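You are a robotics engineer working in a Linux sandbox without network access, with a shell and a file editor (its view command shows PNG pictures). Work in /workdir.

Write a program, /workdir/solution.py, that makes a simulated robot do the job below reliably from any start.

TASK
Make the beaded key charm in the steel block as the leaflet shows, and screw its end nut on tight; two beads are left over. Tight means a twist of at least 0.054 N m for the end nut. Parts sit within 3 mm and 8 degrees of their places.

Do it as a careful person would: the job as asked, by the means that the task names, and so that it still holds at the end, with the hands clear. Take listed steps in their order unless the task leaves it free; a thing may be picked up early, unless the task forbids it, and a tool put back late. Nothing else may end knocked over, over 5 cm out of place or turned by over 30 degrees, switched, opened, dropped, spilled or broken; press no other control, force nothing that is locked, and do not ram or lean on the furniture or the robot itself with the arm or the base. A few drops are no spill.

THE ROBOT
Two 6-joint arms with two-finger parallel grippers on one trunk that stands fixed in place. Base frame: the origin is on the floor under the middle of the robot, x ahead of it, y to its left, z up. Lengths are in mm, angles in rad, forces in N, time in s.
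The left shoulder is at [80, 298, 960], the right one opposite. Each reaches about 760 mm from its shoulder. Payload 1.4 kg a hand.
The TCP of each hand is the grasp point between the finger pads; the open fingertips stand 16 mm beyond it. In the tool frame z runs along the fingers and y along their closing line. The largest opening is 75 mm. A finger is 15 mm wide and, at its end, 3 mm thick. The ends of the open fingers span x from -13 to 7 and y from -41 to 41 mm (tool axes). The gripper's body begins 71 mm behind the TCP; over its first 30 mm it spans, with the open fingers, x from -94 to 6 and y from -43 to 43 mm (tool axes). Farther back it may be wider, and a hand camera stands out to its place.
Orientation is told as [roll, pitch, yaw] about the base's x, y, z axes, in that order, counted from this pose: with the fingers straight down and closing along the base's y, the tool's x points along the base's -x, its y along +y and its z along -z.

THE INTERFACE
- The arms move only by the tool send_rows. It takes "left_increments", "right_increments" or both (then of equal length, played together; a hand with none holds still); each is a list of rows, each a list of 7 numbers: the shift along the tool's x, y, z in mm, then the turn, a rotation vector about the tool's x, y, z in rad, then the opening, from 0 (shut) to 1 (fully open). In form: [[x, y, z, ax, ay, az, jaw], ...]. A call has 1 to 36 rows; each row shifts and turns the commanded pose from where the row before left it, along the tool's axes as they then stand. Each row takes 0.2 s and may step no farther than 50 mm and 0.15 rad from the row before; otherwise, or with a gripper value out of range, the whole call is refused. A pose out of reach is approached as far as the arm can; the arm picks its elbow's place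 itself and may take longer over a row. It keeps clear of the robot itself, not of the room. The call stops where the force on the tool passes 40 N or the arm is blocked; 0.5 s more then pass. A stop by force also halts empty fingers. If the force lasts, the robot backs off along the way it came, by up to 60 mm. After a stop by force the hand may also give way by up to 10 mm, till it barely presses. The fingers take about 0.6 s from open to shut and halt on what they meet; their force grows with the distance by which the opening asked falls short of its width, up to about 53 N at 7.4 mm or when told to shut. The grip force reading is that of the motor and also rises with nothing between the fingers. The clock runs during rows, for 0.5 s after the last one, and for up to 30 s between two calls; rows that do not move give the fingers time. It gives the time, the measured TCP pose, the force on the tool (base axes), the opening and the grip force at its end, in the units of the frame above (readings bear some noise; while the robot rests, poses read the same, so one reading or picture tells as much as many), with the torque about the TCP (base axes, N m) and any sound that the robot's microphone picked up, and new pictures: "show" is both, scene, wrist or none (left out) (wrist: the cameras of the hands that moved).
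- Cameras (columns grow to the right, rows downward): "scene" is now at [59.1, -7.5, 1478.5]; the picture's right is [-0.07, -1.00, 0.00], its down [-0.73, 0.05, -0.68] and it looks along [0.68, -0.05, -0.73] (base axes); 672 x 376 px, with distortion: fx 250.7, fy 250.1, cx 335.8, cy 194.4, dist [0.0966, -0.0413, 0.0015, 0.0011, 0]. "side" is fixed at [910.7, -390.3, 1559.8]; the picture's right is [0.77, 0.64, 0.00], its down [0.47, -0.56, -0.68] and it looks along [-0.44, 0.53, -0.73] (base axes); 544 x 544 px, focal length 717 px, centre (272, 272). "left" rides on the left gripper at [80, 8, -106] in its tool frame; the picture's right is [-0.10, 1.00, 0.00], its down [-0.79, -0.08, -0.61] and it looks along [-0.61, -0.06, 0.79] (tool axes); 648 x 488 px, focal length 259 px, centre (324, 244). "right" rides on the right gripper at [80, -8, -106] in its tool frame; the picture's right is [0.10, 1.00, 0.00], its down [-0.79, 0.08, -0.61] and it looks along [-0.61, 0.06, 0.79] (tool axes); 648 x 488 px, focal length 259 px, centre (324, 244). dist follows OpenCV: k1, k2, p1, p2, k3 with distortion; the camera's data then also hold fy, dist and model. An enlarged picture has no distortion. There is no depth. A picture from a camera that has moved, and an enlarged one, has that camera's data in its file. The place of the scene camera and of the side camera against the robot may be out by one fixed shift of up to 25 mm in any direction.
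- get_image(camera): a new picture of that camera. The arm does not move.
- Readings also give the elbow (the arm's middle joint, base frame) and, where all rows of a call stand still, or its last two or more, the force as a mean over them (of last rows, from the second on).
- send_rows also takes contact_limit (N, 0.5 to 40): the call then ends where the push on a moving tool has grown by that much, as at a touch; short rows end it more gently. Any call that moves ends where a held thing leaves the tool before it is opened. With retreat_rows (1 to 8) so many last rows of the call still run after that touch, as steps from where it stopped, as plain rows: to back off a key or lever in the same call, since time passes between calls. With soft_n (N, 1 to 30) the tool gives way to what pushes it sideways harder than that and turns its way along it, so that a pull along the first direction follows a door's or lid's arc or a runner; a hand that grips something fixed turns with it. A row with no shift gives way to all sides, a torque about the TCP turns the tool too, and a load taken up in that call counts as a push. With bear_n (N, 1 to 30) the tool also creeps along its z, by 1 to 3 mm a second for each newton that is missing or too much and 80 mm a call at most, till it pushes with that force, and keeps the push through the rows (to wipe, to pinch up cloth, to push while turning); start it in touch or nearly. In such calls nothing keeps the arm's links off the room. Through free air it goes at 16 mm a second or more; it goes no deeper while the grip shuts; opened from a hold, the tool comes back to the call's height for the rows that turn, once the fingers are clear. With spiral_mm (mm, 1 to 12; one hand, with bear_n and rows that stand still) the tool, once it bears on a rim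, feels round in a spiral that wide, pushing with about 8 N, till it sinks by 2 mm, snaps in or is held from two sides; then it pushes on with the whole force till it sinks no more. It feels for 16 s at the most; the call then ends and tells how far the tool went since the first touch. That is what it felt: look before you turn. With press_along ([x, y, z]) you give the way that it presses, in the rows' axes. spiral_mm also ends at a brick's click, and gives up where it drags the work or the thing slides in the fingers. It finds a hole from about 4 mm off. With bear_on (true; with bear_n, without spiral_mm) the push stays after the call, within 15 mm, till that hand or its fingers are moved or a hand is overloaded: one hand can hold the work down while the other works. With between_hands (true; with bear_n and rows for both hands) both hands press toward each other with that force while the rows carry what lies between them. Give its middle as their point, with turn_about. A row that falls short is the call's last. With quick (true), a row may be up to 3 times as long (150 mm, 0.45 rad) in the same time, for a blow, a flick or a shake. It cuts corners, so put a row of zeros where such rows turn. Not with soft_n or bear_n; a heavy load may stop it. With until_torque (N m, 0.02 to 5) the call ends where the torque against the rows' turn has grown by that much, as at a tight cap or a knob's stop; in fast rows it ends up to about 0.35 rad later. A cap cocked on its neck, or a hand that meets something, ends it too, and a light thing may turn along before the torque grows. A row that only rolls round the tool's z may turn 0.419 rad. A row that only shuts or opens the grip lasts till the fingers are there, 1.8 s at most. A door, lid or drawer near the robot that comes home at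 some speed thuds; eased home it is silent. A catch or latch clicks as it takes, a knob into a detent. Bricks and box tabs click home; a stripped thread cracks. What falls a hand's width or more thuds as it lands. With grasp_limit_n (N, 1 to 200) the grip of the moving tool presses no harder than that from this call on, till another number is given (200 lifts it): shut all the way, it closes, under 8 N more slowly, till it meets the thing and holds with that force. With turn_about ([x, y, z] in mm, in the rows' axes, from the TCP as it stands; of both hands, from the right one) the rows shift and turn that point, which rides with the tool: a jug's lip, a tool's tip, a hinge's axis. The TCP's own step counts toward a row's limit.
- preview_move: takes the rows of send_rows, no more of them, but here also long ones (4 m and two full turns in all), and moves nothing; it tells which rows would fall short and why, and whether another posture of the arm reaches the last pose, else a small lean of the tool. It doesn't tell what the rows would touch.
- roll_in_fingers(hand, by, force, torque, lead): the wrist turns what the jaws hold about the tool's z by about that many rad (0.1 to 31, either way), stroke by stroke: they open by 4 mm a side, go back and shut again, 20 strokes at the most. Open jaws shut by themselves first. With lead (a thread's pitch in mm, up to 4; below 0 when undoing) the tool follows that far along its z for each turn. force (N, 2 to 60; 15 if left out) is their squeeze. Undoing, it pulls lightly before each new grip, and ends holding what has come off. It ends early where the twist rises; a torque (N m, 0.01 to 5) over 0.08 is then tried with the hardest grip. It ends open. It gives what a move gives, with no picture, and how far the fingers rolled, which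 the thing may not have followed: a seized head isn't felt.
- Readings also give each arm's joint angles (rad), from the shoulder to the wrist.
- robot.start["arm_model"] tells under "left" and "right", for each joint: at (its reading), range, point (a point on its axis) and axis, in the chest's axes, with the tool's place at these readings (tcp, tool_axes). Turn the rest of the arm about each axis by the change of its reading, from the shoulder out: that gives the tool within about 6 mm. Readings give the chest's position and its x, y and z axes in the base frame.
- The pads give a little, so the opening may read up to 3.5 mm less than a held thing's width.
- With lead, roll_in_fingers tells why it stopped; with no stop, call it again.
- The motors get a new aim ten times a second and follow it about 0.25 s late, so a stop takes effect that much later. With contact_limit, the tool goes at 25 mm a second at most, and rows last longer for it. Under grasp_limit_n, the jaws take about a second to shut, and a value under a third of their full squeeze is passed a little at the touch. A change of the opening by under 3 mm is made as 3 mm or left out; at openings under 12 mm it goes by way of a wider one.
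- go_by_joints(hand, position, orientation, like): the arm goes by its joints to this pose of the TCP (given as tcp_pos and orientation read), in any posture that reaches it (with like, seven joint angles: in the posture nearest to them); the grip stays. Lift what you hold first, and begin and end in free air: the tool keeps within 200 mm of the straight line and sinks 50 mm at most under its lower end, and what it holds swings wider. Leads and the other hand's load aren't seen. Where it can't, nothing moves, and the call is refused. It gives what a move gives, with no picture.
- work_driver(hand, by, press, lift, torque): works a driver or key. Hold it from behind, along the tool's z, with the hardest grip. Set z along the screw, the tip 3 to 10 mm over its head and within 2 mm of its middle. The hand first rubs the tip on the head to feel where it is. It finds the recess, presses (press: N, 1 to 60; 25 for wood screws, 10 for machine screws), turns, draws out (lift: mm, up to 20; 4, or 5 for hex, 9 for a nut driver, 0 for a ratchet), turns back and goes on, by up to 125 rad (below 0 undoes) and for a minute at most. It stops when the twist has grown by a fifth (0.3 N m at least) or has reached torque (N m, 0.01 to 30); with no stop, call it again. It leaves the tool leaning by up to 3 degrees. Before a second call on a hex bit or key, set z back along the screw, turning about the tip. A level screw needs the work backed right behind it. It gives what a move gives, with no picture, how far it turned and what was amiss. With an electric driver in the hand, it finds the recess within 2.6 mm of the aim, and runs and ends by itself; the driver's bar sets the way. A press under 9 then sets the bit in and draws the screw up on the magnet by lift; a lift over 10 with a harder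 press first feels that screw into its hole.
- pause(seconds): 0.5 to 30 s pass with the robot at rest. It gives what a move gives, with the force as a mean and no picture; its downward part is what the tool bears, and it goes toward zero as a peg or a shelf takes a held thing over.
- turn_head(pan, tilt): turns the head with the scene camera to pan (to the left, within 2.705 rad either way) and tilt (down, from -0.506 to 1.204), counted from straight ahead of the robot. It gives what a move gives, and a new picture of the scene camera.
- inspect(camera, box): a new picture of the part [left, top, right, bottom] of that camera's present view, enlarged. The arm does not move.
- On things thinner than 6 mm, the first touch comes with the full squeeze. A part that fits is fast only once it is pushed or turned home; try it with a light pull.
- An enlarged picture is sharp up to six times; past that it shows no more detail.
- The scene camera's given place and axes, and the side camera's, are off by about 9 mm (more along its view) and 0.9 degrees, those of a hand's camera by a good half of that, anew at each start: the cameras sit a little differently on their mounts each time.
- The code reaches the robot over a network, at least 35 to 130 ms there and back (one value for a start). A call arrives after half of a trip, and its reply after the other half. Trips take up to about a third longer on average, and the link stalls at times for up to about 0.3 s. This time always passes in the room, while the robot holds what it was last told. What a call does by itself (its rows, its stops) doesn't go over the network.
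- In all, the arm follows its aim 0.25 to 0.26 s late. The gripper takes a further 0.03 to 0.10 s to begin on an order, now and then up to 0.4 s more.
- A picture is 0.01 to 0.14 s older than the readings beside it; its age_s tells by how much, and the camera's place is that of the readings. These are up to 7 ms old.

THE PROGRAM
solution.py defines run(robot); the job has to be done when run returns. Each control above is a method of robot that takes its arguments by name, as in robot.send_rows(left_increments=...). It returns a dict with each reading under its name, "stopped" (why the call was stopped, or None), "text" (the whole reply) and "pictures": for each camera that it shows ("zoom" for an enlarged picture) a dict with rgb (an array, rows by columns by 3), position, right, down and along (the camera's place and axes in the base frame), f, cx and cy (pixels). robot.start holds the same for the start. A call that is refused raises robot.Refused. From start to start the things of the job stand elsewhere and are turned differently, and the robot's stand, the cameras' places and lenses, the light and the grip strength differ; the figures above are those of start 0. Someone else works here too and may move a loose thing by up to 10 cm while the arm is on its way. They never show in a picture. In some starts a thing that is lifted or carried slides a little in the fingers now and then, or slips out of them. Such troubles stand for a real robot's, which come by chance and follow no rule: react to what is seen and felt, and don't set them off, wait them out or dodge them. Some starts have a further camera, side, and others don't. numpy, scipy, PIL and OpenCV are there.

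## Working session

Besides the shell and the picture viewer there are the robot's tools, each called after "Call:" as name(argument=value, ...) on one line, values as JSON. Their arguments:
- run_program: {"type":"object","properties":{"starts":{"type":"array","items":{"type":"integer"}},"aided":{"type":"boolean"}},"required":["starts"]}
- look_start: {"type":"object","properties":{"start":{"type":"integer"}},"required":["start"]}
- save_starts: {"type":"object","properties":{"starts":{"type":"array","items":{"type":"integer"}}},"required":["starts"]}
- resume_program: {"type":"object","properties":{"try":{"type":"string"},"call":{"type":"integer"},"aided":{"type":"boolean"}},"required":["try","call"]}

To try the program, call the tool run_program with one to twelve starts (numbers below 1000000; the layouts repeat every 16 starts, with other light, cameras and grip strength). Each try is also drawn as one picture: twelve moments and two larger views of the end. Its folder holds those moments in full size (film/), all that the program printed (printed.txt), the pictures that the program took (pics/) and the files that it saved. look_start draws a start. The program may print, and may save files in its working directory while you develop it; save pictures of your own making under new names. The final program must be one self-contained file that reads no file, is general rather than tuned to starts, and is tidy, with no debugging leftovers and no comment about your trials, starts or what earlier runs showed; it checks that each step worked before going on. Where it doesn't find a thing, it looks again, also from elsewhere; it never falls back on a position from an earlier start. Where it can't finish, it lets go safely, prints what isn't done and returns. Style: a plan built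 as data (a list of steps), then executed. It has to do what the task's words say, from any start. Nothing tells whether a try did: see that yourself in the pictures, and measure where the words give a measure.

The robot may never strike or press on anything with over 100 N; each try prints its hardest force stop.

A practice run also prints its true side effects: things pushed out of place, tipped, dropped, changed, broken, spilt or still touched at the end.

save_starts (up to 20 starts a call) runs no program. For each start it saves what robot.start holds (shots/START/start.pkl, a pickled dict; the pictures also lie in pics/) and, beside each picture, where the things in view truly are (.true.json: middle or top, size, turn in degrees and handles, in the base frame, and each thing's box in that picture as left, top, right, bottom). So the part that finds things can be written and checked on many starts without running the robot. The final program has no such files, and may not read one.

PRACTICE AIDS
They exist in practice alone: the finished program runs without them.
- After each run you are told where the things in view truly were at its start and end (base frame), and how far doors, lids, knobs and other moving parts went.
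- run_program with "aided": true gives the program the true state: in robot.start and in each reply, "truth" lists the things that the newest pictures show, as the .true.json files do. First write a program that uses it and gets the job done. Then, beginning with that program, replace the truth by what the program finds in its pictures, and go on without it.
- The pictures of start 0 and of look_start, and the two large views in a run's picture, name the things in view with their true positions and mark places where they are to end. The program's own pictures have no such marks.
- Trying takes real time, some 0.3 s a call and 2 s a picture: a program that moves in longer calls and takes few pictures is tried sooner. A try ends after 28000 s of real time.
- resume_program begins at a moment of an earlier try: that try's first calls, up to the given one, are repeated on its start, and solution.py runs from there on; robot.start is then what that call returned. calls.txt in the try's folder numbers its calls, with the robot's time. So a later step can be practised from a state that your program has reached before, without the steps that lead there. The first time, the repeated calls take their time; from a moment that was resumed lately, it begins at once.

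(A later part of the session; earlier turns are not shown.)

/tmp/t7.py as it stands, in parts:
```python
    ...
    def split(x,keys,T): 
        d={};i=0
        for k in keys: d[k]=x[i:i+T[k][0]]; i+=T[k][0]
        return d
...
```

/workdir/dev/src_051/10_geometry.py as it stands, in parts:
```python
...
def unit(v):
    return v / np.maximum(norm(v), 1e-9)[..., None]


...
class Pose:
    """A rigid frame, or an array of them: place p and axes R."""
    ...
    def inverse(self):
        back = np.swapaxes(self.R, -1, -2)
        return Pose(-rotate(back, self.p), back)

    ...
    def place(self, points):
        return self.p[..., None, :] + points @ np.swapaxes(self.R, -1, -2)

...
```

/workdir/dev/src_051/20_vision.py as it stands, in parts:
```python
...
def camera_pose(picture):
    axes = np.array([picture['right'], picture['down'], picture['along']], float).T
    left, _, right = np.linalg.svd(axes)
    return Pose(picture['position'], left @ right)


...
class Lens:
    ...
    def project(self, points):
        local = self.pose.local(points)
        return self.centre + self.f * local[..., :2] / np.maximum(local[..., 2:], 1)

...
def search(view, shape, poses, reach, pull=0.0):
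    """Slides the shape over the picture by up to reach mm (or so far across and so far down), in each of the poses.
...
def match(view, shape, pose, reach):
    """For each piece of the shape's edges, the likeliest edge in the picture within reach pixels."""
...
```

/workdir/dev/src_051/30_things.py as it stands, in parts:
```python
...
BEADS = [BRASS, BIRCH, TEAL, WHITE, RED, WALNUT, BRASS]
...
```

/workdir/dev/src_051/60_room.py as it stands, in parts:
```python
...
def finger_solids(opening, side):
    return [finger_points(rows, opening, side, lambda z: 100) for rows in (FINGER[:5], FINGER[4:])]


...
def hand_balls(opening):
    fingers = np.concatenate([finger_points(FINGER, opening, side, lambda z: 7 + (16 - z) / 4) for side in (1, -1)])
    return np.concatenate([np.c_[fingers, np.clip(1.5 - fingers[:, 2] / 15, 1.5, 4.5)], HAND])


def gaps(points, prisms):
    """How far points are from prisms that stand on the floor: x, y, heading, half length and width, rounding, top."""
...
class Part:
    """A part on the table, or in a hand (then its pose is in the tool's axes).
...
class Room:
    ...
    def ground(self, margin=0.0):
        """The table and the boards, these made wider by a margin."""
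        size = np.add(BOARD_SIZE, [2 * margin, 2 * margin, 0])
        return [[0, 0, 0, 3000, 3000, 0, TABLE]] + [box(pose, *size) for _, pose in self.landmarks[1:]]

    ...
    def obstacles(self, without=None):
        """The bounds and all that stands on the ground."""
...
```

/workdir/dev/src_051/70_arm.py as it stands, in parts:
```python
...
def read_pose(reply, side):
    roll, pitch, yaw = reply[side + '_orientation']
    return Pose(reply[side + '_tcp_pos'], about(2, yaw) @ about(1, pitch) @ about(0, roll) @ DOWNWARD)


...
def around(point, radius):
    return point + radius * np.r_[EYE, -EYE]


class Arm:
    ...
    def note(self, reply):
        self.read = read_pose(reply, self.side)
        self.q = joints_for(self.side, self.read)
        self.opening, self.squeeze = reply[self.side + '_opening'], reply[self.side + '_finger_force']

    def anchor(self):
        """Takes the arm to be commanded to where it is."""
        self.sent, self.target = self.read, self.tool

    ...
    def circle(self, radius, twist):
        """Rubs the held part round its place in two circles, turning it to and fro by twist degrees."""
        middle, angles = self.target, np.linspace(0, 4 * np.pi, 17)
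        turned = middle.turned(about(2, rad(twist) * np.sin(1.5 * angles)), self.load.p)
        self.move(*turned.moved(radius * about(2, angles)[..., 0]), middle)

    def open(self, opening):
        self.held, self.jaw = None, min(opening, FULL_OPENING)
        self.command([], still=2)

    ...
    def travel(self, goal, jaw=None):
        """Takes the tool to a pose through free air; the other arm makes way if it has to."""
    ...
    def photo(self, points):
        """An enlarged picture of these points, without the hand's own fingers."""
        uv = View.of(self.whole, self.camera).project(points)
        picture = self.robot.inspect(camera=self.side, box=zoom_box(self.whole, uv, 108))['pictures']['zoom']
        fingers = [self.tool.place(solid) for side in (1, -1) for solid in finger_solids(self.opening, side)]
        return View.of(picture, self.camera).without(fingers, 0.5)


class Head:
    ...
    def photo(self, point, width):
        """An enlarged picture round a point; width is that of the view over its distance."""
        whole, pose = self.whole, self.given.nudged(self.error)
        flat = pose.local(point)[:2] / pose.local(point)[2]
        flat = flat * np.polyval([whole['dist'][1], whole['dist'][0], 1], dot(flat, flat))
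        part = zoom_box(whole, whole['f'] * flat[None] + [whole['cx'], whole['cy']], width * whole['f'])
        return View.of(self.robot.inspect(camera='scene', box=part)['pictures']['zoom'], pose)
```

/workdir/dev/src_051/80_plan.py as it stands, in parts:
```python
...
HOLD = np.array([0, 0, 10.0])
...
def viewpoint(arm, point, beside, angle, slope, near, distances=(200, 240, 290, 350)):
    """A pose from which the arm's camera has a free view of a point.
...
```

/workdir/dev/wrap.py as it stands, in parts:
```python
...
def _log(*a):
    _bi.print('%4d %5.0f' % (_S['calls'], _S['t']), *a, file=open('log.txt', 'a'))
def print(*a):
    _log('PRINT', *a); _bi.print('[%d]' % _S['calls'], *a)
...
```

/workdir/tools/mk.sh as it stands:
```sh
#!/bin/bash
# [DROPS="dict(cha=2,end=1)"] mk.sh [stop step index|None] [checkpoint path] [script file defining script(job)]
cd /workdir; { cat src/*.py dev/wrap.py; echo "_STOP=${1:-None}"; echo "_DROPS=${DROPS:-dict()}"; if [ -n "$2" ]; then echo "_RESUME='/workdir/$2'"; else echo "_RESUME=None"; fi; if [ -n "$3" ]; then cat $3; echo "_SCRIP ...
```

```bash
cd /workdir && cat tools/lg.sh; grep -v -E "rest|colour|MEM" runs/053_start651/log.txt | awk '$1>=274 && $1<=293' | cut -c1-200; echo ....; grep -E "grip |PRINT|  part teal" runs/053_start651/log.txt | awk '$1>=293' | cut -c1-200;  grep -v -E "rest|colour|MEM" runs/053_start651/log.txt | awk '$1>=350 && $1<=362' | cut -c1-200
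```

```text
#!/bin/bash
# lg.sh dir from to [width]
awk -v a=$2 -v b=$3 '$1>=a && $1<=b' /workdir/runs/$1/log.txt | tr -s ' ' | sed 's/\[ /[/g; s/ \]/]/g; s/\. / /g; s/\.\]/]/g; s/<carry_out//; s/ F \[.*Mz/ Mz/' | cut -c1-${4:-150}
 274   318     l shift<release 1 at [545.6 154.3 869.4] yl -68 45 lag [-0.2  0.6 -0. ] [ 0.1  0.  -0.1] o 35.4 0 F [ 2.6 -0.1 -0.5] Mz 0.05
 275   318   obs in_place q [57.] shift [-0.4  1.1  2. ] z [  0.4  -1.4 100. ]
 275   318 STEP thread the teal faceted bead cpu 50
 275   318 CHECKPOINT thread the teal faceted bead
 275   318   grip left teal faceted bead cost 4.1 yl -22 19 hold [ 1.4  0.6 14.2] [-92.4  -0.  -38.3] open 36 cpu 0.1
 275   318   grip left teal faceted bead cost 4.1 yl -22 19 hold [ 1.4  0.6 14.2] [-92.4  -0.  -38.3] open 36 cpu 0.1
 276   322     r park<travel<pick_up 17 at [ 234.4 -355.   999.5] yl 0 -0 lag [ 0.6 -0.8  0.5] [-0.3 -0.2  0. ] o 18.7 0 F [1.8 1.  1.3] Mz -0.03
 277   326     l travel<pick_up<take 18 at [468.1  13.  838.8] yl 10 22 lag [ 2.  -0.4  0.6] [-0.1 -0.2 -0.1] o 35.4 0 F [ 3.1 -2.2  0.4] Mz -0.07
 279   328   obs examine q [73.] shift [-2.7 -0.8  1.8] z [ 73.6 -15.7  65.8]
 279   328   part teal faceted bead [501.8  24.  750.7] tilt 49 TRUE [ 3.2 -0.  -0.7] tilt 49 yaw -150.0
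 279   328   grip left teal faceted bead cost 4.1 yl -22 19 hold [ 1.5  0.6 14.2] [-92.4  -0.  -38.3] open 36 cpu 0.0
 280   330     l travel<pick_up<take 6 at [502.1  32.7 829.7] yl -22 19 lag [-0.3  1.5 -0.7] [-0.1 -0.2 -0.2] o 35.4 0 F [-3.2  0.6  0.3] Mz 0.02
 282   331   obs examine q [72. 74.] shift [-1.5 -0.2  1.5] [-0.1  1.5  1.6] z [ 73.8 -15.6  65.7]
 282   331   part teal faceted bead [502.9  24.8 750.3] tilt 49 TRUE [ 2.1 -0.8 -0.3] tilt 49 yaw -150.0
 282   331   grip left teal faceted bead cost 4.1 yl -22 19 hold [ 1.5  0.6 14.2] [-92.4  -0.  -38.3] open 36 cpu 0.0
 283   334     l travel<pick_up<take 2 at [499.2  31.8 791.2] yl -22 19 lag [ 2.1 -1.6 -1.2] [0.1 0.  0.3] o 35.4 0 F [ 0.2 -1.   1. ] Mz -0.05
 285   336     l settle<pick_up 1 at [500.6  29.4 781.5] yl -22 19 lag [ 0.4 -0.5 -1.5] [ 0.   0.  -0.2] o 35.4 0 F [ 3.2 -1.3  0.7] Mz -0.05
 286   336     l creep<pick_up 1 at [500.3  29.2 773.1] yl -22 19 lag [ 0.4 -1.   1. ] [-0.1 -0.3  0.1] o 35.4 0 F [-3.   2.4  1.1] Mz 0.02
 287   337     l creep<pick_up 1 at [500.4  26.7 769. ] yl -22 19 lag [-0.   0.8 -0.8] [ 0.1 -0.1  0. ] o 35.4 0 F [ 2.  -0.1  0.7] Mz 0.00
 288   338     l creep<pick_up 1 at [500.4  27.1 767.7] yl -22 19 lag [-0.2 -0.2 -4.2] [ 0.1 -0.1  0. ] o 35.4 0 F [-8.   4.4  3.1] Mz 0.01
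 289   339     l creep<pick_up 1 at [500.4  26.6 767.8] yl -22 19 lag [-0.3 -0.1 -7.8] [0.2 0.  0. ] o 35.4 0 F [-1.5  1.8  3.6] Mz -0.04
 290   340     l open<pick_up<take 0 at [500.5  26.6 768. ] yl -22 19 lag [-0.4 -0.1 -8. ] [0.2 0.  0. ] o 35.4 0 F [-0.7  1.3  2.8] Mz -0.03
 291   341     l pick_up<take 1 at [501.4  30.2 806. ] yl -22 19 lag [0.7 2.4 2.8] [-0.1 -0.3 -0.1] o 35.4 0 F [ 4.4 -1.3 -0.7] Mz 0.04
 291   341 PRINT thread the teal faceted bead: the fingers missed the teal faceted bead
 292   346     l park<clear_out<regroup 19 at [ 236.2  440.  1000. ] yl 0 0 lag [-1.2  0.   0. ] [-0.2  0.4 -0. ] o 35.4 0 F [3.4 0.7 2.5] Mz 0.06
....
 299   346   grip left teal faceted bead cost 5.9 yl -22 19 hold [ 1.4  0.6 14.2] [-92.4  -0.  -38.3] open 36 cpu 0.0
 299   346   grip left teal faceted bead cost 5.9 yl -22 19 hold [ 1.4  0.6 14.2] [-92.4  -0.  -38.3] open 36 cpu 0.0
 302   361   part teal faceted bead [502.2  24.2 750.6] tilt 49 TRUE [ 2.8 -0.2 -0.6] tilt 49 yaw -150.0
 302   361   grip left teal faceted bead cost 5.9 yl -22 19 hold [ 1.5  0.6 14.2] [-92.4  -0.  -38.3] open 36 cpu 0.0
 305   366   part teal faceted bead [502.8  24.7 750.7] tilt 49 TRUE [ 2.2 -0.7 -0.7] tilt 49 yaw -150.0
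 305   366   grip left teal faceted bead cost 5.9 yl -22 19 hold [ 1.5  0.6 14.2] [-92.4  -0.  -38.3] open 36 cpu 0.0
 314   375 PRINT thread the teal faceted bead: the fingers missed the teal faceted bead
 322   380   grip left teal faceted bead cost 6.1 yl -22 19 hold [ 1.4  0.6 14.2] [-92.4  -0.  -38.3] open 36 cpu 0.0
 322   380   grip left teal faceted bead cost 6.1 yl -22 19 hold [ 1.4  0.6 14.2] [-92.4  -0.  -38.3] open 36 cpu 0.0
 325   395   part teal faceted bead [502.4  23.9 750.7] tilt 49 TRUE [ 2.6  0.1 -0.7] tilt 49 yaw -150.0
 325   395   grip left teal faceted bead cost 6.1 yl -22 19 hold [ 1.5  0.6 14.2] [-92.4  -0.  -38.3] open 36 cpu 0.0
 328   399   part teal faceted bead [502.7  24.7 750.5] tilt 49 TRUE [ 2.3 -0.7 -0.5] tilt 49 yaw -150.0
 328   399   grip left teal faceted bead cost 6.1 yl -22 19 hold [ 1.5  0.6 14.2] [-92.4  -0.  -38.3] open 36 cpu 0.0
 337   409 PRINT thread the teal faceted bead: the fingers missed the teal faceted bead
 345   414   grip right teal faceted bead cost 4.9 yl -12 26 hold [ 2.4  0.  14.9] [-96.6  -0.  -25.9] open 36 cpu 0.0
 345   414   grip right teal faceted bead cost 4.9 yl -12 26 hold [ 2.4  0.  14.9] [-96.6  -0.  -25.9] open 36 cpu 0.0
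 348   429   part teal faceted bead [503.2  25.5 750.7] tilt 49 TRUE [ 1.8 -1.5 -0.7] tilt 49 yaw -150.0
 348   429   grip right teal faceted bead cost 5.0 yl -12 26 hold [ 2.4  0.  14.9] [-96.6  -0.  -25.9] open 36 cpu 0.0
 351   434   part teal faceted bead [502.1  25.6 750.5] tilt 49 TRUE [ 2.9 -1.6 -0.5] tilt 49 yaw -150.0
 351   434   grip right teal faceted bead cost 6.5 yl -12 34 hold [ 3.6  0.  15.4] [-99.1  -0.  -13.1] open 36 cpu 0.0
 351   434   obs examine q [77. 77.] shift [-0.6 -0.5  0.9] [-2.3  0.3  1.4] z [ 73.8 -15.8  65.6]
 351   434   part teal faceted bead [502.1  25.6 750.5] tilt 49 TRUE [ 2.9 -1.6 -0.5] tilt 49 yaw -150.0
 351   434   grip right teal faceted bead cost 6.5 yl -12 34 hold [ 3.6  0.  15.4] [-99.1  -0.  -13.1] open 36 cpu 0.0
 352   436     r travel<pick_up<take 3 at [496.5  25.1 790.6] yl -12 33 lag [0.2 1.7 0.7] [ 0.1 -0.2  0.2] o 35.7 0 F [ 4.2  3.9 -0.6] Mz 0.00
 354   438     r settle<pick_up 1 at [497.3  27.2 784. ] yl -12 34 lag [-0.6 -0.4 -2.7] [-0.2  0.  -0. ] o 35.7 0 F [ 7.1  6.3 -1.1] Mz 0.01
 355   438     r settle<pick_up 1 at [497.8  26.2 782.5] yl -12 34 lag [-1.1  0.6 -1.1] [-0.1  0.1  0. ] o 35.7 0 F [-0.4  0.2  1.1] Mz -0.03
 356   439     r creep<pick_up 1 at [496.8  26.5 775.4] yl -12 34 lag [-0.   0.2 -0. ] [-0.   0.  -0.1] o 35.7 0 F [-0.3  0.4  1.5] Mz 0.00
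 357   440     r creep<pick_up 1 at [497.   26.2 769.3] yl -12 34 lag [-0.3  0.5  0. ] [-0.1  0.2  0.1] o 35.7 0 F [2.1 2.6 0.7] Mz 0.07
 358   441     r creep<pick_up 1 at [496.8  26.1 766.4] yl -12 33 lag [-0.1  0.6 -1. ] [-0.  -0.1  0. ] o 35.7 0 F [-2.7 -2.   0.6] Mz 0.02
 359   442     r creep<pick_up 1 at [497.   26.2 764.2] yl -12 34 lag [-0.2  0.5  0.2] [-0.   0.   0.1] o 35.7 0 F [ 1.2  0.4 -0.2] Mz 0.04
 360   444     r close<pick_up<take 0 at [497.1  26.2 764.3] yl -12 34 lag [-0.3  0.5  0.1] [0.1 0.1 0.1] o 22.4 9 F [ 0.5 -0.3  0.8] Mz 0.01
 361   445     r pick_up<take 2 at [495.8  25.1 809. ] yl -12 33 lag [1.  1.6 1.4] [ 0.1 -0.3 -0.2] o 22.4 9 F [ 0.6  0.4 -0.9] Mz 0.01
 361   445 CHECKPOINT holding
 362   449     r travel<bring<insert 18 at [551.9 107.2 909.8] yl 59 83 lag [1.8 0.2 1.9] [ 0.1 -0.   0.1] o 22.4 9 F [-0.4  0.1  1.3] Mz -0.01
```

```bash
cd /workdir && cat > dev/s_look.py <<'E'
def script(job):
    r = job.robot
    reply = r.pause(seconds=0.5)
    for a in job.arms: a.note(reply); a.anchor()
    L, R = job.arms
    t = L.tool
    _log('tool', t.p, t.R * 100, 'boards', [p.p for _, p in job.room.landmarks])
    b = hand_balls(35); c = t.place(b[:, :3])
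    for name, prisms in (('table', job.room.ground()[:1]), ('boards', job.room.ground()[1:]), ('obst', job.room.obstacles(next(p for p in job.room.parts if 'teal' in p.kind.name)))):
        g = gaps(c, prisms) - b[:, 3]; _log(name, '%.1f' % g.min(), b[g.argmin()], c[g.argmin()])
    p = np.array([503, 24, 752.])
    v = L.photo(around(p, 32)); _Im.fromarray(v.rgb.astype(np.uint8)).save('own.png')
    v = job.head.photo(p, 0.12); _Im.fromarray(v.rgb.astype(np.uint8)).save('head.png')
    L.held = Part(BEADS[2], Pose(HOLD))
    L.check_grip = lambda: None
    R.travel(viewpoint(R, p, unit(np.array([1., .5, -.4])), 0, 20, R.q))
    v = R.photo(around(p, 36)); im = v.rgb.astype(np.uint8).copy()
    for s in (1, -1):
        for u in v.project(t.place(finger_solids(L.opening, s)[0])): cv2.circle(im, tuple(np.round(u).astype(int).tolist()), 2, (255, 0, 255), -1)
    _Im.fromarray(im).save('other.png')
E
tools/mk.sh None runs/053_start651/cp_275.pkl dev/s_look.py
```

```text
(no output)
```

Call:
resume_program(try="053_start651", call=289, aided=true)

```text
start 651: the program ran to its end; ended at 345 s after 6 calls; force stops 0; side effects: bar board is still touched; picture: runs/054_start651/film.png
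truly, at the start (base frame, mm): charm bar middle [577.0, -22.0, 810.0], turned -90.0 degrees; brass spacer bead middle [531.0, 315.0, 751.0], turned 45.0 degrees; round birch bead middle [463.0, 341.0, 755.0], turned -171.0 degrees; teal faceted bead middle [505.0, 24.0, 750.0], turned -150.0 degrees; white disc bead middle [506.0, 221.0, 750.0], turned 136.0 degrees; round red bead middle [549.0, 408.0, 748.0], turned -2.0 degrees; walnut barrel bead middle [464.0, 385.0, 750.0], turned -43.0 degrees; brass spacer bead middle [491.0, -100.0, 751.0], turned -64.0 degrees; end nut middle [527.0, -110.0, 753.0], turned 161.0 degrees; yellow faceted bead middle [512.0, -64.0, 753.0], turned -90.0 degrees
truly, at the end (base frame, mm): charm bar middle [562.0, 118.0, 817.0], turned -90.0 degrees; brass spacer bead middle [562.0, 118.0, 776.0], turned 81.0 degrees; round birch bead middle [562.0, 118.0, 790.0], turned 112.0 degrees; teal faceted bead middle [505.0, 24.0, 750.0], turned -150.0 degrees; white disc bead middle [506.0, 221.0, 750.0], turned 136.0 degrees; round red bead middle [549.0, 408.0, 748.0], turned -2.0 degrees; walnut barrel bead middle [464.0, 385.0, 750.0], turned -43.0 degrees; brass spacer bead middle [490.0, -101.0, 751.0], turned -64.0 degrees; end nut middle [526.0, -111.0, 753.0], turned 161.0 degrees; yellow faceted bead middle [511.0, -65.0, 753.0], turned -90.0 degrees; bar board middle [541.0, -63.0, 748.0], turned -90.0 degrees; slotted steel block middle [562.0, 118.0, 754.0], turned -90.0 degrees; round blue bead middle [564.0, 251.0, 754.0], turned -87.0 degrees; bead board middle [526.0, 301.0, 743.0], turned -87.0 degrees; leaflet middle [787.0, 189.0, 873.0], turned -109.0 degrees
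```

```bash
cd /workdir && cut -c1-200 runs/054_start651/log.txt; python -c "
import cv2,numpy as np
ims=[cv2.resize(cv2.imread('runs/054_start651/%s.png'%n),(560,420)) for n in ('own','other')]
cv2.imwrite('view/a.png',np.hstack([i[::-1,::-1] for i in ims]))"; cat src/50*.py
```

```text
 276   340 tool [500.6  26.3 768.1] [[-91.   31.5  27. ]
 [ 25.9  94.  -22.4]
 [-32.4 -13.3 -93.6]] boards [array([560.7, 119.2, 740. ]), array([539.7, -61.5, 740. ]), array([524.3, 303.4, 740. ])]
 276   340 table 7.0 [ 6.1 20.  16.   1.5] [505.7  43.1 748.5]
 276   340 boards 6.0 [  6.1 -17.5  16.    1.5] [493.9   7.8 753.5]
 276   340 obst 31.8 [-55.  40. -88.  20.] [539.5  69.3 863. ]
 279   344     r travel<script<run 15 at [387.4 -40.9 841.1] yl 30 44 lag [-0.1  6.5  2.7] [ 0.7 -0.2  0.4] o 18.7 0 F [1.6 1.7 1.1] Mz -0.01
 280   345   rest r 1 0.7 travel
 281   345 END cpu 1


# ---------------------------------------------------------------------------------- measuring the robot

FINGER_OUTLINE = np.array([(-32.1, 38.3, -19.7), (-17.9, 38, -0.3), (-5.7, 38.3, 16), (6.1, 38.3, 16),
                           (6.1, 40.2, 15.9), (8.2, 44.8, -15), (10.2, 52.6, -36)])
OPEN_FINGERS = Shape([], [Edges.along((FINGER_OUTLINE * [1, s, 1])[::s], unit(EYE[0] - UP), 1.0, True)
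                          for s in (1, -1)])
HEAD_SPREAD = np.array([15, 15, 22, 0.016, 0.016, 0.016])
LANDMARK_SPREAD = np.array([40, 40, 0.1])


def find_eye(pictures, given):
    """The camera's pose on the tool, from the open fingers, which stay dark in all of its pictures."""
    view = View.of({**pictures[0], 'rgb': np.max([p['rgb'] for p in pictures], 0)}, given)
    depths = Pose(np.arange(-16, 17, 4)[:, None] * unit(given.p))
    scores, poses = search(view.patch(np.zeros(3), (170, 100), 1.8), OPEN_FINGERS, depths, 16)
    start = poses[scores.argmax()]
    x, (found,) = fit([(view, OPEN_FINGERS)], lambda x: [start.nudged(x)],
                      (4, 4, 4, 0.003, 0.001, 0.003), (4, 3, 2, 1.5))
    if found.support(start.nudged(x)) < 0.4 * found.length:
        raise Trouble('the fingers are not made out in the pictures')
    return start.nudged(x).inverse() @ given


def beyond_fingers(picture, pose):
    """A whole picture of a hand's camera, without the part where the hand itself is."""
    view = View.of(picture, pose)
    view.free[205:, 120:550] = 0
    return view


def fit_landmarks(view, landmarks, reaches, start=Pose(np.zeros(3))):
    """Matches all landmarks in one picture; start is the motion that takes them to where it shows them."""
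    def poses(x):
        moved = start @ view.pose.nudged(x[:6]) @ view.pose.inverse()
        return [moved @ slid(pose, x[6 + 3 * k:9 + 3 * k]) for k, (_, pose) in enumerate(landmarks)]

    spread = np.r_[10, 10, 10, 0.03, 0.03, 0.03, np.tile([1.0, 1.0, 0.005], len(landmarks))]
    x, matches = fit([(view, shape) for shape, _ in landmarks], poses, spread, reaches)
    return matches, np.array([m.support(pose) for m, pose in zip(matches, poses(x))])


def register(view, landmarks):
    """Matches the landmarks in a hand's picture whose pose is only roughly known."""
    block = landmarks[0][1]
    together = Shape([pose.place(shape.solids[0]) - block.p for shape, pose in landmarks], step=9.0, dark=True)
    pitch, yaw, roll, ahead = grid(rad([-7, 0, 7]), rad([-7, 0, 7]), rad(np.arange(-9, 10, 3)), (-25, 0, 25))
    cameras = view.pose @ Pose(ahead[:, None] * UP, turn(np.stack([pitch, yaw, roll], 1)))
    coarse = view.patch(view.pose.at([0, -150, 300]), (760, 300), 0.45, view.pose.R)
    scores, poses = search(coarse, together, cameras @ view.pose.inverse() @ Pose(block.p), 30)
    tries = [fit_landmarks(view, landmarks, (7, 5, 3, 2, 1.5), poses[k] @ Pose(-block.p))
             for k in np.argsort(-scores)[:5]]
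    return max(tries, key=lambda t: t[1].sum())


@dataclass
class Sighting:
    """The landmarks as one picture shows them: from the head (side None), or from an arm at the joint angles q."""
    side: str
    q: np.ndarray
    given: Pose
    matches: list


def adjust(sightings, landmarks, arms):
    """The landmarks, the head camera's error and the arms' calibrations that agree best with all sightings.

    Also gives the share of each sighting's edges that agree with them.
    """
    sides = list(arms)
    sizes = np.cumsum([6, 3 * len(landmarks)] + [len(Calibration.SPREAD)] * len(sides))[:-1]

    def unpack(x):
        head, steps, *errors = np.split(x, sizes)
        placed = [(shape, slid(pose, step)) for (shape, pose), step in zip(landmarks, steps.reshape(-1, 3))]
        return placed, head, {side: Calibration(side, arms[side].eye, e) for side, e in zip(sides, errors)}

    def misses(x):
        placed, head, fitted = unpack(x)
        found = []
        for s in sightings:
            back = (fitted[s.side].camera(s.q) if s.side else s.given.nudged(head)).inverse()
            found.append(np.concatenate([m.misses(m.lens.pose @ back @ pose)
                                         for m, (_, pose) in zip(s.matches, placed)]))
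        return found

    weights = [np.concatenate([m.weight for m in s.matches]) for s in sightings]
    lengths = [max(sum(m.length for m in s.matches), 200) for s in sightings]
    spread = np.concatenate([HEAD_SPREAD, np.tile(LANDMARK_SPREAD, len(landmarks))] + [Calibration.SPREAD] * len(sides))
    x = np.zeros(len(spread))
    for noise in (20, 6, 2, 1, 1):
        x = solve(lambda x: np.concatenate(misses(x)), np.concatenate(weights) / 50, x, spread, noise, rounds=1)
    return *unpack(x), np.array([dot(w, np.abs(m) < 1.5) for m, w in zip(misses(x), weights)]) / lengths
```

View /workdir/view/a.png

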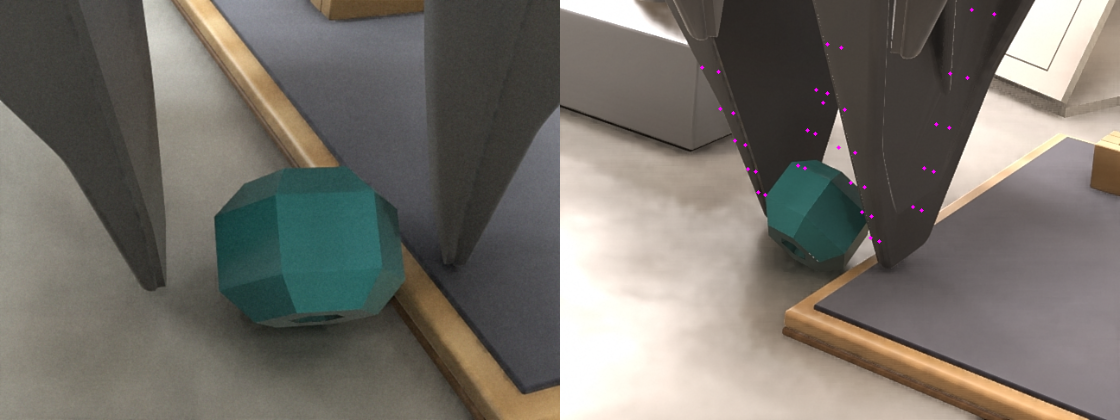

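```bash
cd /workdir && cat > dev/holdstat.py <<'E'
import re,glob,numpy as np,sys
num=r'[-+]?\d*\.?\d+'
for f in sorted(glob.glob('runs/0[345][0-9]_*/log.txt')):
    if int(f[5:8])<38: continue
    out=[];g=None;last=None;cr=None
    for l in open(f):
        if ' grip ' in l and 'hold' in l:
            m=re.search(r'grip (\w+) (.*) cost.*hold \[([^\]]*)\]',l); g=(m[1][0],m[2].replace('round ','')[:3],np.array(m[3].split(),float))
        elif 'creep<pick_up' in l: cr=float(re.search(r'lag \[([^\]]*)\]',l)[1].split()[2])
        elif 'close<pick_up' in l: last=g+(cr,)
        elif 'put_down' in l: last=None
        elif re.match(r'\s*\d+\s+\d+\s+hold \[',l) and last:
            h=np.array(re.search(r'hold \[([^\]]*)\]',l)[1].split(),float); d=h-last[2]
            if last[1]!='cha': out.append('%s%s %+.0f/%+.0f%s'%(last[0].upper(),last[1],d[0],d[2],'!' if last[3]<-5.5 else ''))
            last=None
    print(f[5:-8].replace('start',''),' '.join(out))
E
python dev/holdstat.py; grep -E "agree|block" runs/053_start651/log.txt | cut -c1-220; sed -n '/^class Calibration/,/^def /p' src/10*.py
```

```text
038_204 Lbra -0/-0 Lbir +0/-0 Rtea +2/-3 Lwhi -0/-2 Lred +0/-1 Lwal -1/-1 Rbra +1/-4 Rend -1/-1 Rend -1/+1
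038_205 Rbra -0/-2 Lbir +0/-3 Ltea -1/-3 Lwhi +0/-2 Lred -1/+0 Lwal +2/-1 Lbra -2/+0 Rend +0/-3
038_206 Rbra -0/-1 Lbir +2/-0 Rtea +1/-2 Lwhi +1/-2 Lred +1/-0 Lwal +0/-0 Lbra -2/-2 Rend -1/-2
038_207 Rbra +0/-2 Lbir -2/+3! Rtea +1/-3 Lwhi -1/+0 Lred +1/+0! Lwal -2/+1 Lbra -2/+2 Rend +2/-1
038_208 Rbra -1/-2 Lbir +1/-1 Rtea -1/-2 Lwhi +2/-3 Lred +1/+1 Lwal -2/-1 Lbra -2/-2 Rend -2/-2
038_209 Rbra +0/-1 Lbir -1/+1! Rtea +1/-3 Lwhi +1/-0! Lred +2/-1! Lwal -1/+1! Lbra -2/+3! Rend +2/-2
038_210 Lbra -1/-1 Lbir +1/-2 Rtea -0/-1 Lwhi +0/-3 Lred +0/-2 Lwal -1/-2 Rbra +0/-1 Rend +0/+1
038_211 Rbra -1/-2 Lbir +2/-0 Rtea +2/-2 Lwhi -0/-3 Lred -2/+1! Lwal +0/+1 Lbra -1/+2 Rend +4/+1
038_212 Rbra +1/-0 Lbir +1/-3 Rtea -1/-4 Lwhi +0/-2 Lred +2/-2 Lwal -2/+0 Lbra +0/-1 Rend +2/-2
038_213 Rbra -1/+0 Lbir +1/-1 Rtea -0/-2 Lwhi -1/-1 Lred -1/+1 Lwal -2/-2 Lbra -0/-1 Lend +0/-0
038_214 Lbra +1/+1 Lbir +1/-2 Rtea +1/-1 Lwhi +0/-3 Lred -0/-2 Lwal -0/-1 Rbra -1/+2 Rend +1/+1
038_215 Lbra -0/-3 Lbir +1/-4 Rtea +0/+0 Lwhi +3/-3 Lred +2/-4 Lwal +0/-1 Rbra -1/+3! Rend -1/+0
040_317 Rbra +0/-2 Lbir +1/-3 Ltea -3/-1 Lwhi -0/-2 Lred +0/-2 Lwal +1/-1
040_320 Rbra -1/+0 Lbir +2/-0! Rtea -1/-2 Lwhi +2/-4
041_313 Rbra +1/+0 Lbir +0/+0 Rtea -1/-4 Lwhi -2/-0 Lred -0/-1 Lwal -3/+1 Lbra -0/+2 Rend +0/-2
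041_317 Rbra -1/-1 Lbir -2/+0 Ltea -0/-2 Lwhi +0/-1 Lred -0/-1 Lwal +2/-2 Lbra -1/+2 Rend +0/-2
041_318 Lbra -1/-2 Lbir +1/+2 Rtea +1/-2 Lwhi +1/-2 Lred +3/-0 Lwal -1/+2 Rbra -0/+1 Rend +1/-2
041_320 Rbra -1/-1 Lbir +1/+1! Rtea -0/-2 Lwhi +1/-2 Lred +3/-4! Lwal -0/+0 Lbra -1/+1! Rend -2/+1
043_435 Rbra -0/-2
044_435 
045_318 
046_318 
048_542 Rbra -2/-2 Lbir +3/-1
050_542 
051_430 Rbra -0/+1 Lbir +2/-1 Rtea +1/-3 Lwhi -2/-3 Lred +2/-2 Lwal -3/-1 Lbra +0/-1 Rend +2/+2
051_432 Rbra -0/-1 Lbir -1/-1 Rtea -1/-2 Lwhi -1/-2 Lred +1/-3 Lwal -1/+0 Lbra +1/-4 Rend -2/-0
051_542 Rbra -1/-2 Lbir +2/-1 Rtea +2/-2 Lwhi -2/-2 Lred +2/+0 Lwal -2/-1 Lbra -1/-2 Rend -2/-1
051_62 Rbra -1/+0 Lbir +2/-4 Rtea +0/+0 Lwhi +1/+1 Lred +2/-1 Lwal +0/-2 Lbra -1/-2 Rend -2/-1
053_651 Lbra +3/-0! Lbir +1/+2! Rtea -1/-2
054_651 
   0     0 STEP measure the robot against the block and the boards cpu 0
   0     0 CHECKPOINT measure the robot against the block and the boards
  48    62   agree [74. 71. 70. 75. 76. 77. 78. 83. 75. 79. 77. 81. 83. 89. 74. 91. 81. 72. 93.]
  48    62   agree [74. 71. 70. 73. 76. 77. 78. 83. 76. 79. 76. 81. 83. 89. 74. 91. 81. 72. 93.]
  48    62   block [560.7 119.2 740. ] leaflet [697.1 228.2 740. ] [-1.1  0.8  0.2 -3.1  2.4  3.1] [ 0.2  0.3 -0.3  4.4  1.  -3.5]
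  55    62 STEP stand the bar in the block cpu 22
  55    62 CHECKPOINT stand the bar in the block
class Calibration:
    """How an arm truly stands against what its readings tell, and where its camera (eye) sits on the tool."""
    side: str
    eye: Pose
    errors: np.ndarray = field(default_factory=lambda: np.zeros(17))
    SPREAD = np.r_[rad([1, 1, 1, 3, 3, 3]), 10, 10, 10, rad([0.6, 0.6]), 2.5, 2.5, 2.5, rad([0.5, 0.5, 0.5])]

    def __post_init__(self):
        self.offsets, shift, tilt, slip, twist = np.split(self.errors, [6, 9, 11, 14])
        self.base = Pose(shift).turned(turn([*tilt, 0]), arm_base(self.side))
        self.twist = Pose(slip, turn(twist))

    def tool(self, q):
        return self.base @ tool_at(self.side, q + self.offsets) @ self.twist

    def joints(self, tool):
        return joints_for(self.side, self.base.inverse() @ tool @ self.twist.inverse()) - self.offsets

    def camera(self, q):
        return self.tool(q) @ self.eye
```

```bash
cd /workdir && cat > dev/s_look.py <<'E'
def script(job):
    r = job.robot
    reply = r.pause(seconds=0.5)
    for a in job.arms: a.note(reply); a.anchor()
    L, R = job.arms
    t = L.tool
    p = np.array([502.9, 24.8, 750.3])
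    def show(v, name):
        im = v.rgb.astype(np.uint8).copy()
        def dots(P, c):
            for u in v.project(P):
                if np.abs(u).max() < 3000: cv2.circle(im, tuple(np.round(u).astype(int).tolist()), 2, c, -1)
        for s in (1, -1): dots(t.place(finger_solids(L.opening, s)[0]), (255, 0, 255))
        b = job.room.landmarks[1][1]
        for z in (0, 6):
            for s in (1, -1):
                dots(b.place(np.array([(x, s * 65, z) for x in np.linspace(-75, 75, 40)] + [(s * 75, y, z) for y in np.linspace(-65, 65, 40)])), (0, 255, 0) if z else (0, 0, 255))
        dots(p[None], (255, 255, 0))
        _Im.fromarray(im).save(name)
    show(L.photo(around(p, 32)), 'own.png')
    L.held = Part(BEADS[2], Pose(HOLD))
    L.check_grip = lambda: None
    R.travel(viewpoint(R, p, unit(np.array([1., .5, -.4])), 0, 20, R.q))
    show(R.photo(around(p, 36)), 'other.png')
    _log(L.calibration.errors[6:], L.calibration.eye.p, R.calibration.errors[6:], R.calibration.eye.p, (read_pose(r.start, 'left').inverse() @ camera_pose(L.whole)).p)
E
tools/mk.sh None runs/053_start651/cp_275.pkl dev/s_look.py
```

```text
(no output)
```

Call:
resume_program(try="053_start651", call=289, aided=true)

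```text
start 651: the program ran to its end; ended at 345 s after 5 calls; force stops 0; side effects: bar board is still touched; picture: runs/055_start651/film.png
truly, at the start (base frame, mm): charm bar middle [577.0, -22.0, 810.0], turned -90.0 degrees; brass spacer bead middle [531.0, 315.0, 751.0], turned 45.0 degrees; round birch bead middle [463.0, 341.0, 755.0], turned -171.0 degrees; teal faceted bead middle [505.0, 24.0, 750.0], turned -150.0 degrees; white disc bead middle [506.0, 221.0, 750.0], turned 136.0 degrees; round red bead middle [549.0, 408.0, 748.0], turned -2.0 degrees; walnut barrel bead middle [464.0, 385.0, 750.0], turned -43.0 degrees; brass spacer bead middle [491.0, -100.0, 751.0], turned -64.0 degrees; end nut middle [527.0, -110.0, 753.0], turned 161.0 degrees; yellow faceted bead middle [512.0, -64.0, 753.0], turned -90.0 degrees
truly, at the end (base frame, mm): charm bar middle [562.0, 118.0, 817.0], turned -90.0 degrees; brass spacer bead middle [562.0, 118.0, 776.0], turned 81.0 degrees; round birch bead middle [562.0, 118.0, 790.0], turned 112.0 degrees; teal faceted bead middle [505.0, 24.0, 750.0], turned -150.0 degrees; white disc bead middle [506.0, 221.0, 750.0], turned 136.0 degrees; round red bead middle [549.0, 408.0, 748.0], turned -2.0 degrees; walnut barrel bead middle [464.0, 385.0, 750.0], turned -43.0 degrees; brass spacer bead middle [490.0, -101.0, 751.0], turned -64.0 degrees; end nut middle [526.0, -111.0, 753.0], turned 161.0 degrees; yellow faceted bead middle [511.0, -65.0, 753.0], turned -90.0 degrees; bar board middle [541.0, -63.0, 748.0], turned -90.0 degrees; slotted steel block middle [562.0, 118.0, 754.0], turned -90.0 degrees; round blue bead middle [564.0, 251.0, 754.0], turned -87.0 degrees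; bead board middle [526.0, 301.0, 743.0], turned -87.0 degrees; leaflet middle [787.0, 189.0, 873.0], turned -109.0 degrees
```

```bash
cd /workdir && cut -c1-250 runs/055_start651/log.txt | tail -3; python -c "
import cv2,numpy as np
ims=[cv2.resize(cv2.imread('runs/055_start651/%s.png'%n),(640,480)) for n in ('own','other')]
cv2.imwrite('view/a.png',np.hstack([i[::-1,::-1] for i in ims]))"
```

```text
 279   345   rest r 1 0.1 travel
 280   345 [-13.    4.2   5.9  -0.   -0.    2.9   0.7  -5.2   0.   -0.   -0. ] [ 73.8   6.1 -91.5] [13.8 -4.5 -4.3 -0.  -0.  -1.9 -0.9 -1.1  0.  -0.   0. ] [  77.4   -7.3 -114.3] [ 411.5  274.  -492. ]
 280   345 END cpu 0
```

View /workdir/view/a.png

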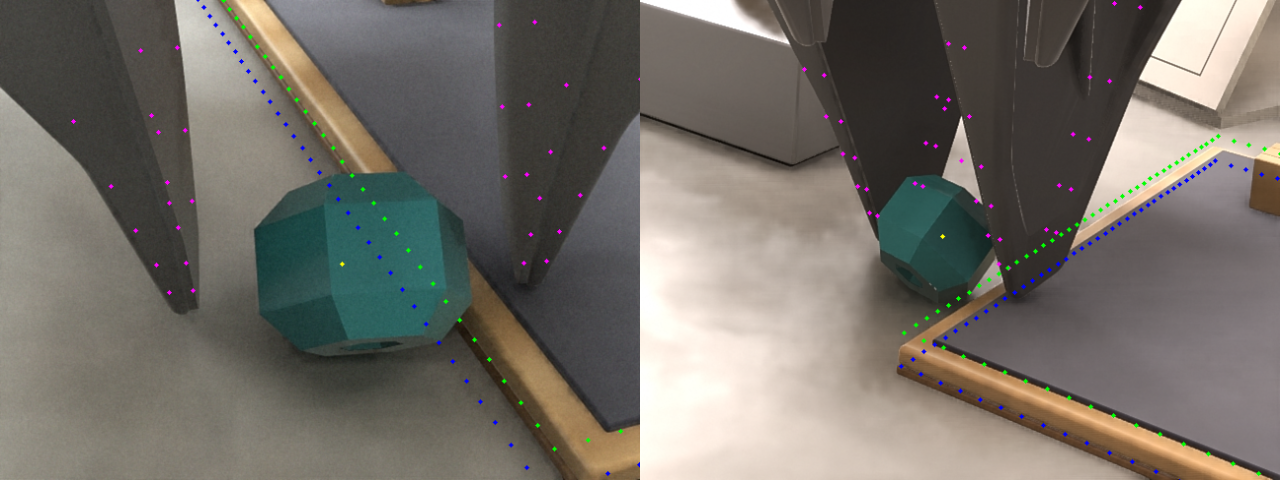

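```bash
cd /workdir && cat dev/recal.py | head -50; sed -n 1,40p dev/lab.py | cut -c1-220; ls runs/053_start651/pics | head -50 | tr '\n' ' '; cat runs/053_start651/pics/000_left.json | head -c 600
```

```text
exec(open('dev/lab.py').read())
def recal(run,start,verbose=True):
    S0=pickle.load(open(f'shots/{start}/start.pkl','rb'))
    eyes={s:read_pose(S0,s).inverse()@camera_pose(S0['pictures'][s]) for s in SIDES}
    files=sorted(glob.glob(f'runs/{run}/pics/*.png'),key=lambda f:int(os.path.basename(f).split('_')[0]))
    files=[f for f in files if not os.path.basename(f).startswith('000')]
    hp=[loadpic(f) for f in files if 'zoom' in f][:7]; given=camera_pose(loadpic([f for f in files if 'scene' in f][0]))
    v=View.of(hp[0],given); found=find_landmarks(v,TABLE_MIDDLE,None)
    fh=[Sighting(None,None,given,[e for *_,e in found])]
    lm,head,*_=adjust(fh,[l[:2] for l in found],{})
    fh+=[Sighting(None,None,given,fit_landmarks(View.of(p,given.nudged(head)),lm,(5,3,2))[0]) for p in hp[1:]]
    lm,head,*_=adjust(fh,lm,{})
    print('head only',lm[0][1].p,head[:3],np.degrees(head[3:]))
    shots=[]
    for s in SIDES:
        for f in [f for f in files if s in f][:6]:
            p=loadpic(f); shots.append((s,joints_for(s,camera_pose(p)@eyes[s].inverse()),p))
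    fitted={s:Calibration(s,find_eye([p for side,_,p in shots if side==s],eyes[s])) for s in SIDES}
    for s in SIDES: d=eyes[s].inverse()@fitted[s].eye; print(s,'eye',d.p,np.degrees(turn_of(d.R)))
    for matcher in (register, lambda view, landmarks: fit_landmarks(view, landmarks, (4, 2.5, 1.5))):
        M=[matcher(beyond_fingers(p, fitted[side].camera(q)), lm) for side,q,p in shots]
        hands=[Sighting(side,q,None,m[0]) for (side,q,p),m in zip(shots,M)]
        lm,head,fitted,ag=adjust(hands+fh,lm,fitted)
        print('support',np.array([m[1].sum() for m in M]).round(),'\nagree',ag.round(1))
    print(lm[0][1].p)
    for s in SIDES: e=fitted[s].errors; print(s,np.degrees(e[:6]),e[6:9],np.degrees(e[9:11]),e[11:14],np.degrees(e[14:]))
    return lm,head,fitted,shots
if __name__=='__main__':
    A=recal('047_start542',542); B=recal('048_start542',542)
    pickle.dump(None,open('/tmp/x','wb'))
    ims=[draw(beyond_fingers(p,A[2][s].camera(q)),A[0],1,s) for s,q,p in A[3]]
    sheet([cv2.resize(i[:260],None,fx=.7,fy=.7,interpolation=cv2.INTER_AREA) for i in ims],3)
# offline workbench: loads all src parts
import glob,pickle,json,sys,time,os
for _f in sorted(glob.glob('/workdir/src/*.py')): exec(compile(open(_f).read(),_f,'exec'),globals())
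np.set_printoptions(precision=2,suppress=True,linewidth=170)
from PIL import Image
def loadpic(path):
    d=json.load(open(path.replace('.png','.json'))); d['rgb']=np.array(Image.open(path).convert('RGB')); return d
def draw(view,items,zoom=1,label=''):
    im=cv2.resize(np.clip(view.rgb*(0.6+0.4*view.free[...,None]),0,255).astype(np.uint8),None,fx=zoom,fy=zoom,interpolation=cv2.INTER_CUBIC)
    for it in items:
        shape,pose=it[:2]; col=it[2] if len(it)>2 else (0,255,0)
        e,uv,n=shape.edges(view,pose)
        for p,s in zip((uv+.5)*zoom-.5,e.sided): cv2.circle(im,tuple(np.round(p*16).astype(int).tolist()),8,(255,0,255) if s else col,-1,cv2.LINE_AA,4)
    for k,l in enumerate(label.split('\n')): cv2.putText(im,l,(2,11+12*k),0,.38,(255,255,0),1,cv2.LINE_AA)
    return im
def sheet(ims,cols,out='/workdir/view/a.png'):
    h=max(i.shape[0] for i in ims);w=max(i.shape[1] for i in ims); M=np.zeros((h*((len(ims)+cols-1)//cols),w*cols,3),np.uint8)
    for k,i in enumerate(ims): M[k//cols*h:k//cols*h+i.shape[0],k%cols*w:k%cols*w+i.shape[1]]=i
    Image.fromarray(M).save(out)
def pose_of(r,h):
    o=r[h+'_orientation']; return Pose(r[h+'_tcp_pos'],about(2,o[2])@about(1,o[1])@about(0,o[0])@DOWNWARD)
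def hand_view(p,cal,q):
    v=View.of(p,cal.camera(q)); v.free[205:,120:550]=0; return v
def calibrate(D,verbose=False):
    t0=time.time(); hp=D['head']; given=camera_pose(hp[0]); v=View.of(hp[0],given)
    L=find_landmarks(v,np.array([500,20,740.])); S=[Sighting(None,None,given,[l[2] for l in L])]
    lm,head,_,_=adjust(S,[l[:2] for l in L],{})
    for p in hp[1:]: S.append(Sighting(None,None,given,fit_landmarks(View.of(p,given.nudged(head)),lm,(5,3,2))[0]))
    lm,head,_,_=adjust(S,lm,{}); arms={}
    if verbose: print('head only',lm[0][1].p,head[:3],np.degrees(head[3:]))
    for h in SIDES:
        R=[(r,p) for hh,r,p in D['cal'] if hh==h]; arms[h]=Calibration(h,find_eye([p for r,p in R],pose_of(R[0][0],h).inverse()@camera_pose(R[0][1])))
    Q=[(h,joints_for(h,pose_of(r,h)),p) for h,r,p in D['cal']]
    R=[register(hand_view(p,arms[h],q),lm) for h,q,p in Q]
    lm,head,arms,g=adjust(S+[Sighting(h,q,None,m[0]) for (h,q,p),m in zip(Q,R)],lm,arms)
    if verbose: print(' reg',np.array([m[1].sum()/80 for m in R]),'\n ba ',g[len(S):],'%.1f'%(time.time()-t0))
    R=[fit_landmarks(hand_view(p,arms[h],q),lm,(4,2.5,1.5)) for h,q,p in Q]
    SS=S+[Sighting(h,q,None,m[0]) for (h,q,p),m in zip(Q,R)]
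    lm,head,arms,g=adjust(SS,lm,arms)
    if verbose: print(' ba2',g[len(S):],g[:len(S)],'%.1f'%(time.time()-t0))
000_left.json 000_left.png 000_right.json 000_right.png 000_scene.json 000_scene.png 000_side.json 000_side.png 003_scene.json 003_scene.png 004_zoom.json 004_zoom.png 005_zoom.json 005_zoom.png 006_zoom.json 006_zoom.png 007_zoom.json 007_zoom.png 008_zoom.json 008_zoom.png 009_zoom.json 009_zoom.png 010_zoom.json 010_zoom.png 014_left.json 014_left.png 017_left.json 017_left.png 021_left.json 021_left.png 024_left.json 024_left.png 028_left.json 028_left.png 031_left.json 031_left.png 037_right.json 037_right.png 040_right.json 040_right.png 044_right.json 044_right.png 047_right.json 047_right.png 051_right.json 051_right.png 055_right.json 055_right.png 058_zoom.json 058_zoom.png {"position": [127.8, 522.3, 1070.8], "right": [0.0945, 0.9953, 0.0199], "down": [0.7897, -0.0872, 0.6072], "along": [0.6062, -0.0416, -0.7943], "f": 258.9, "cx": 324.0, "cy": 244.0, "age_s": 0.045}
```

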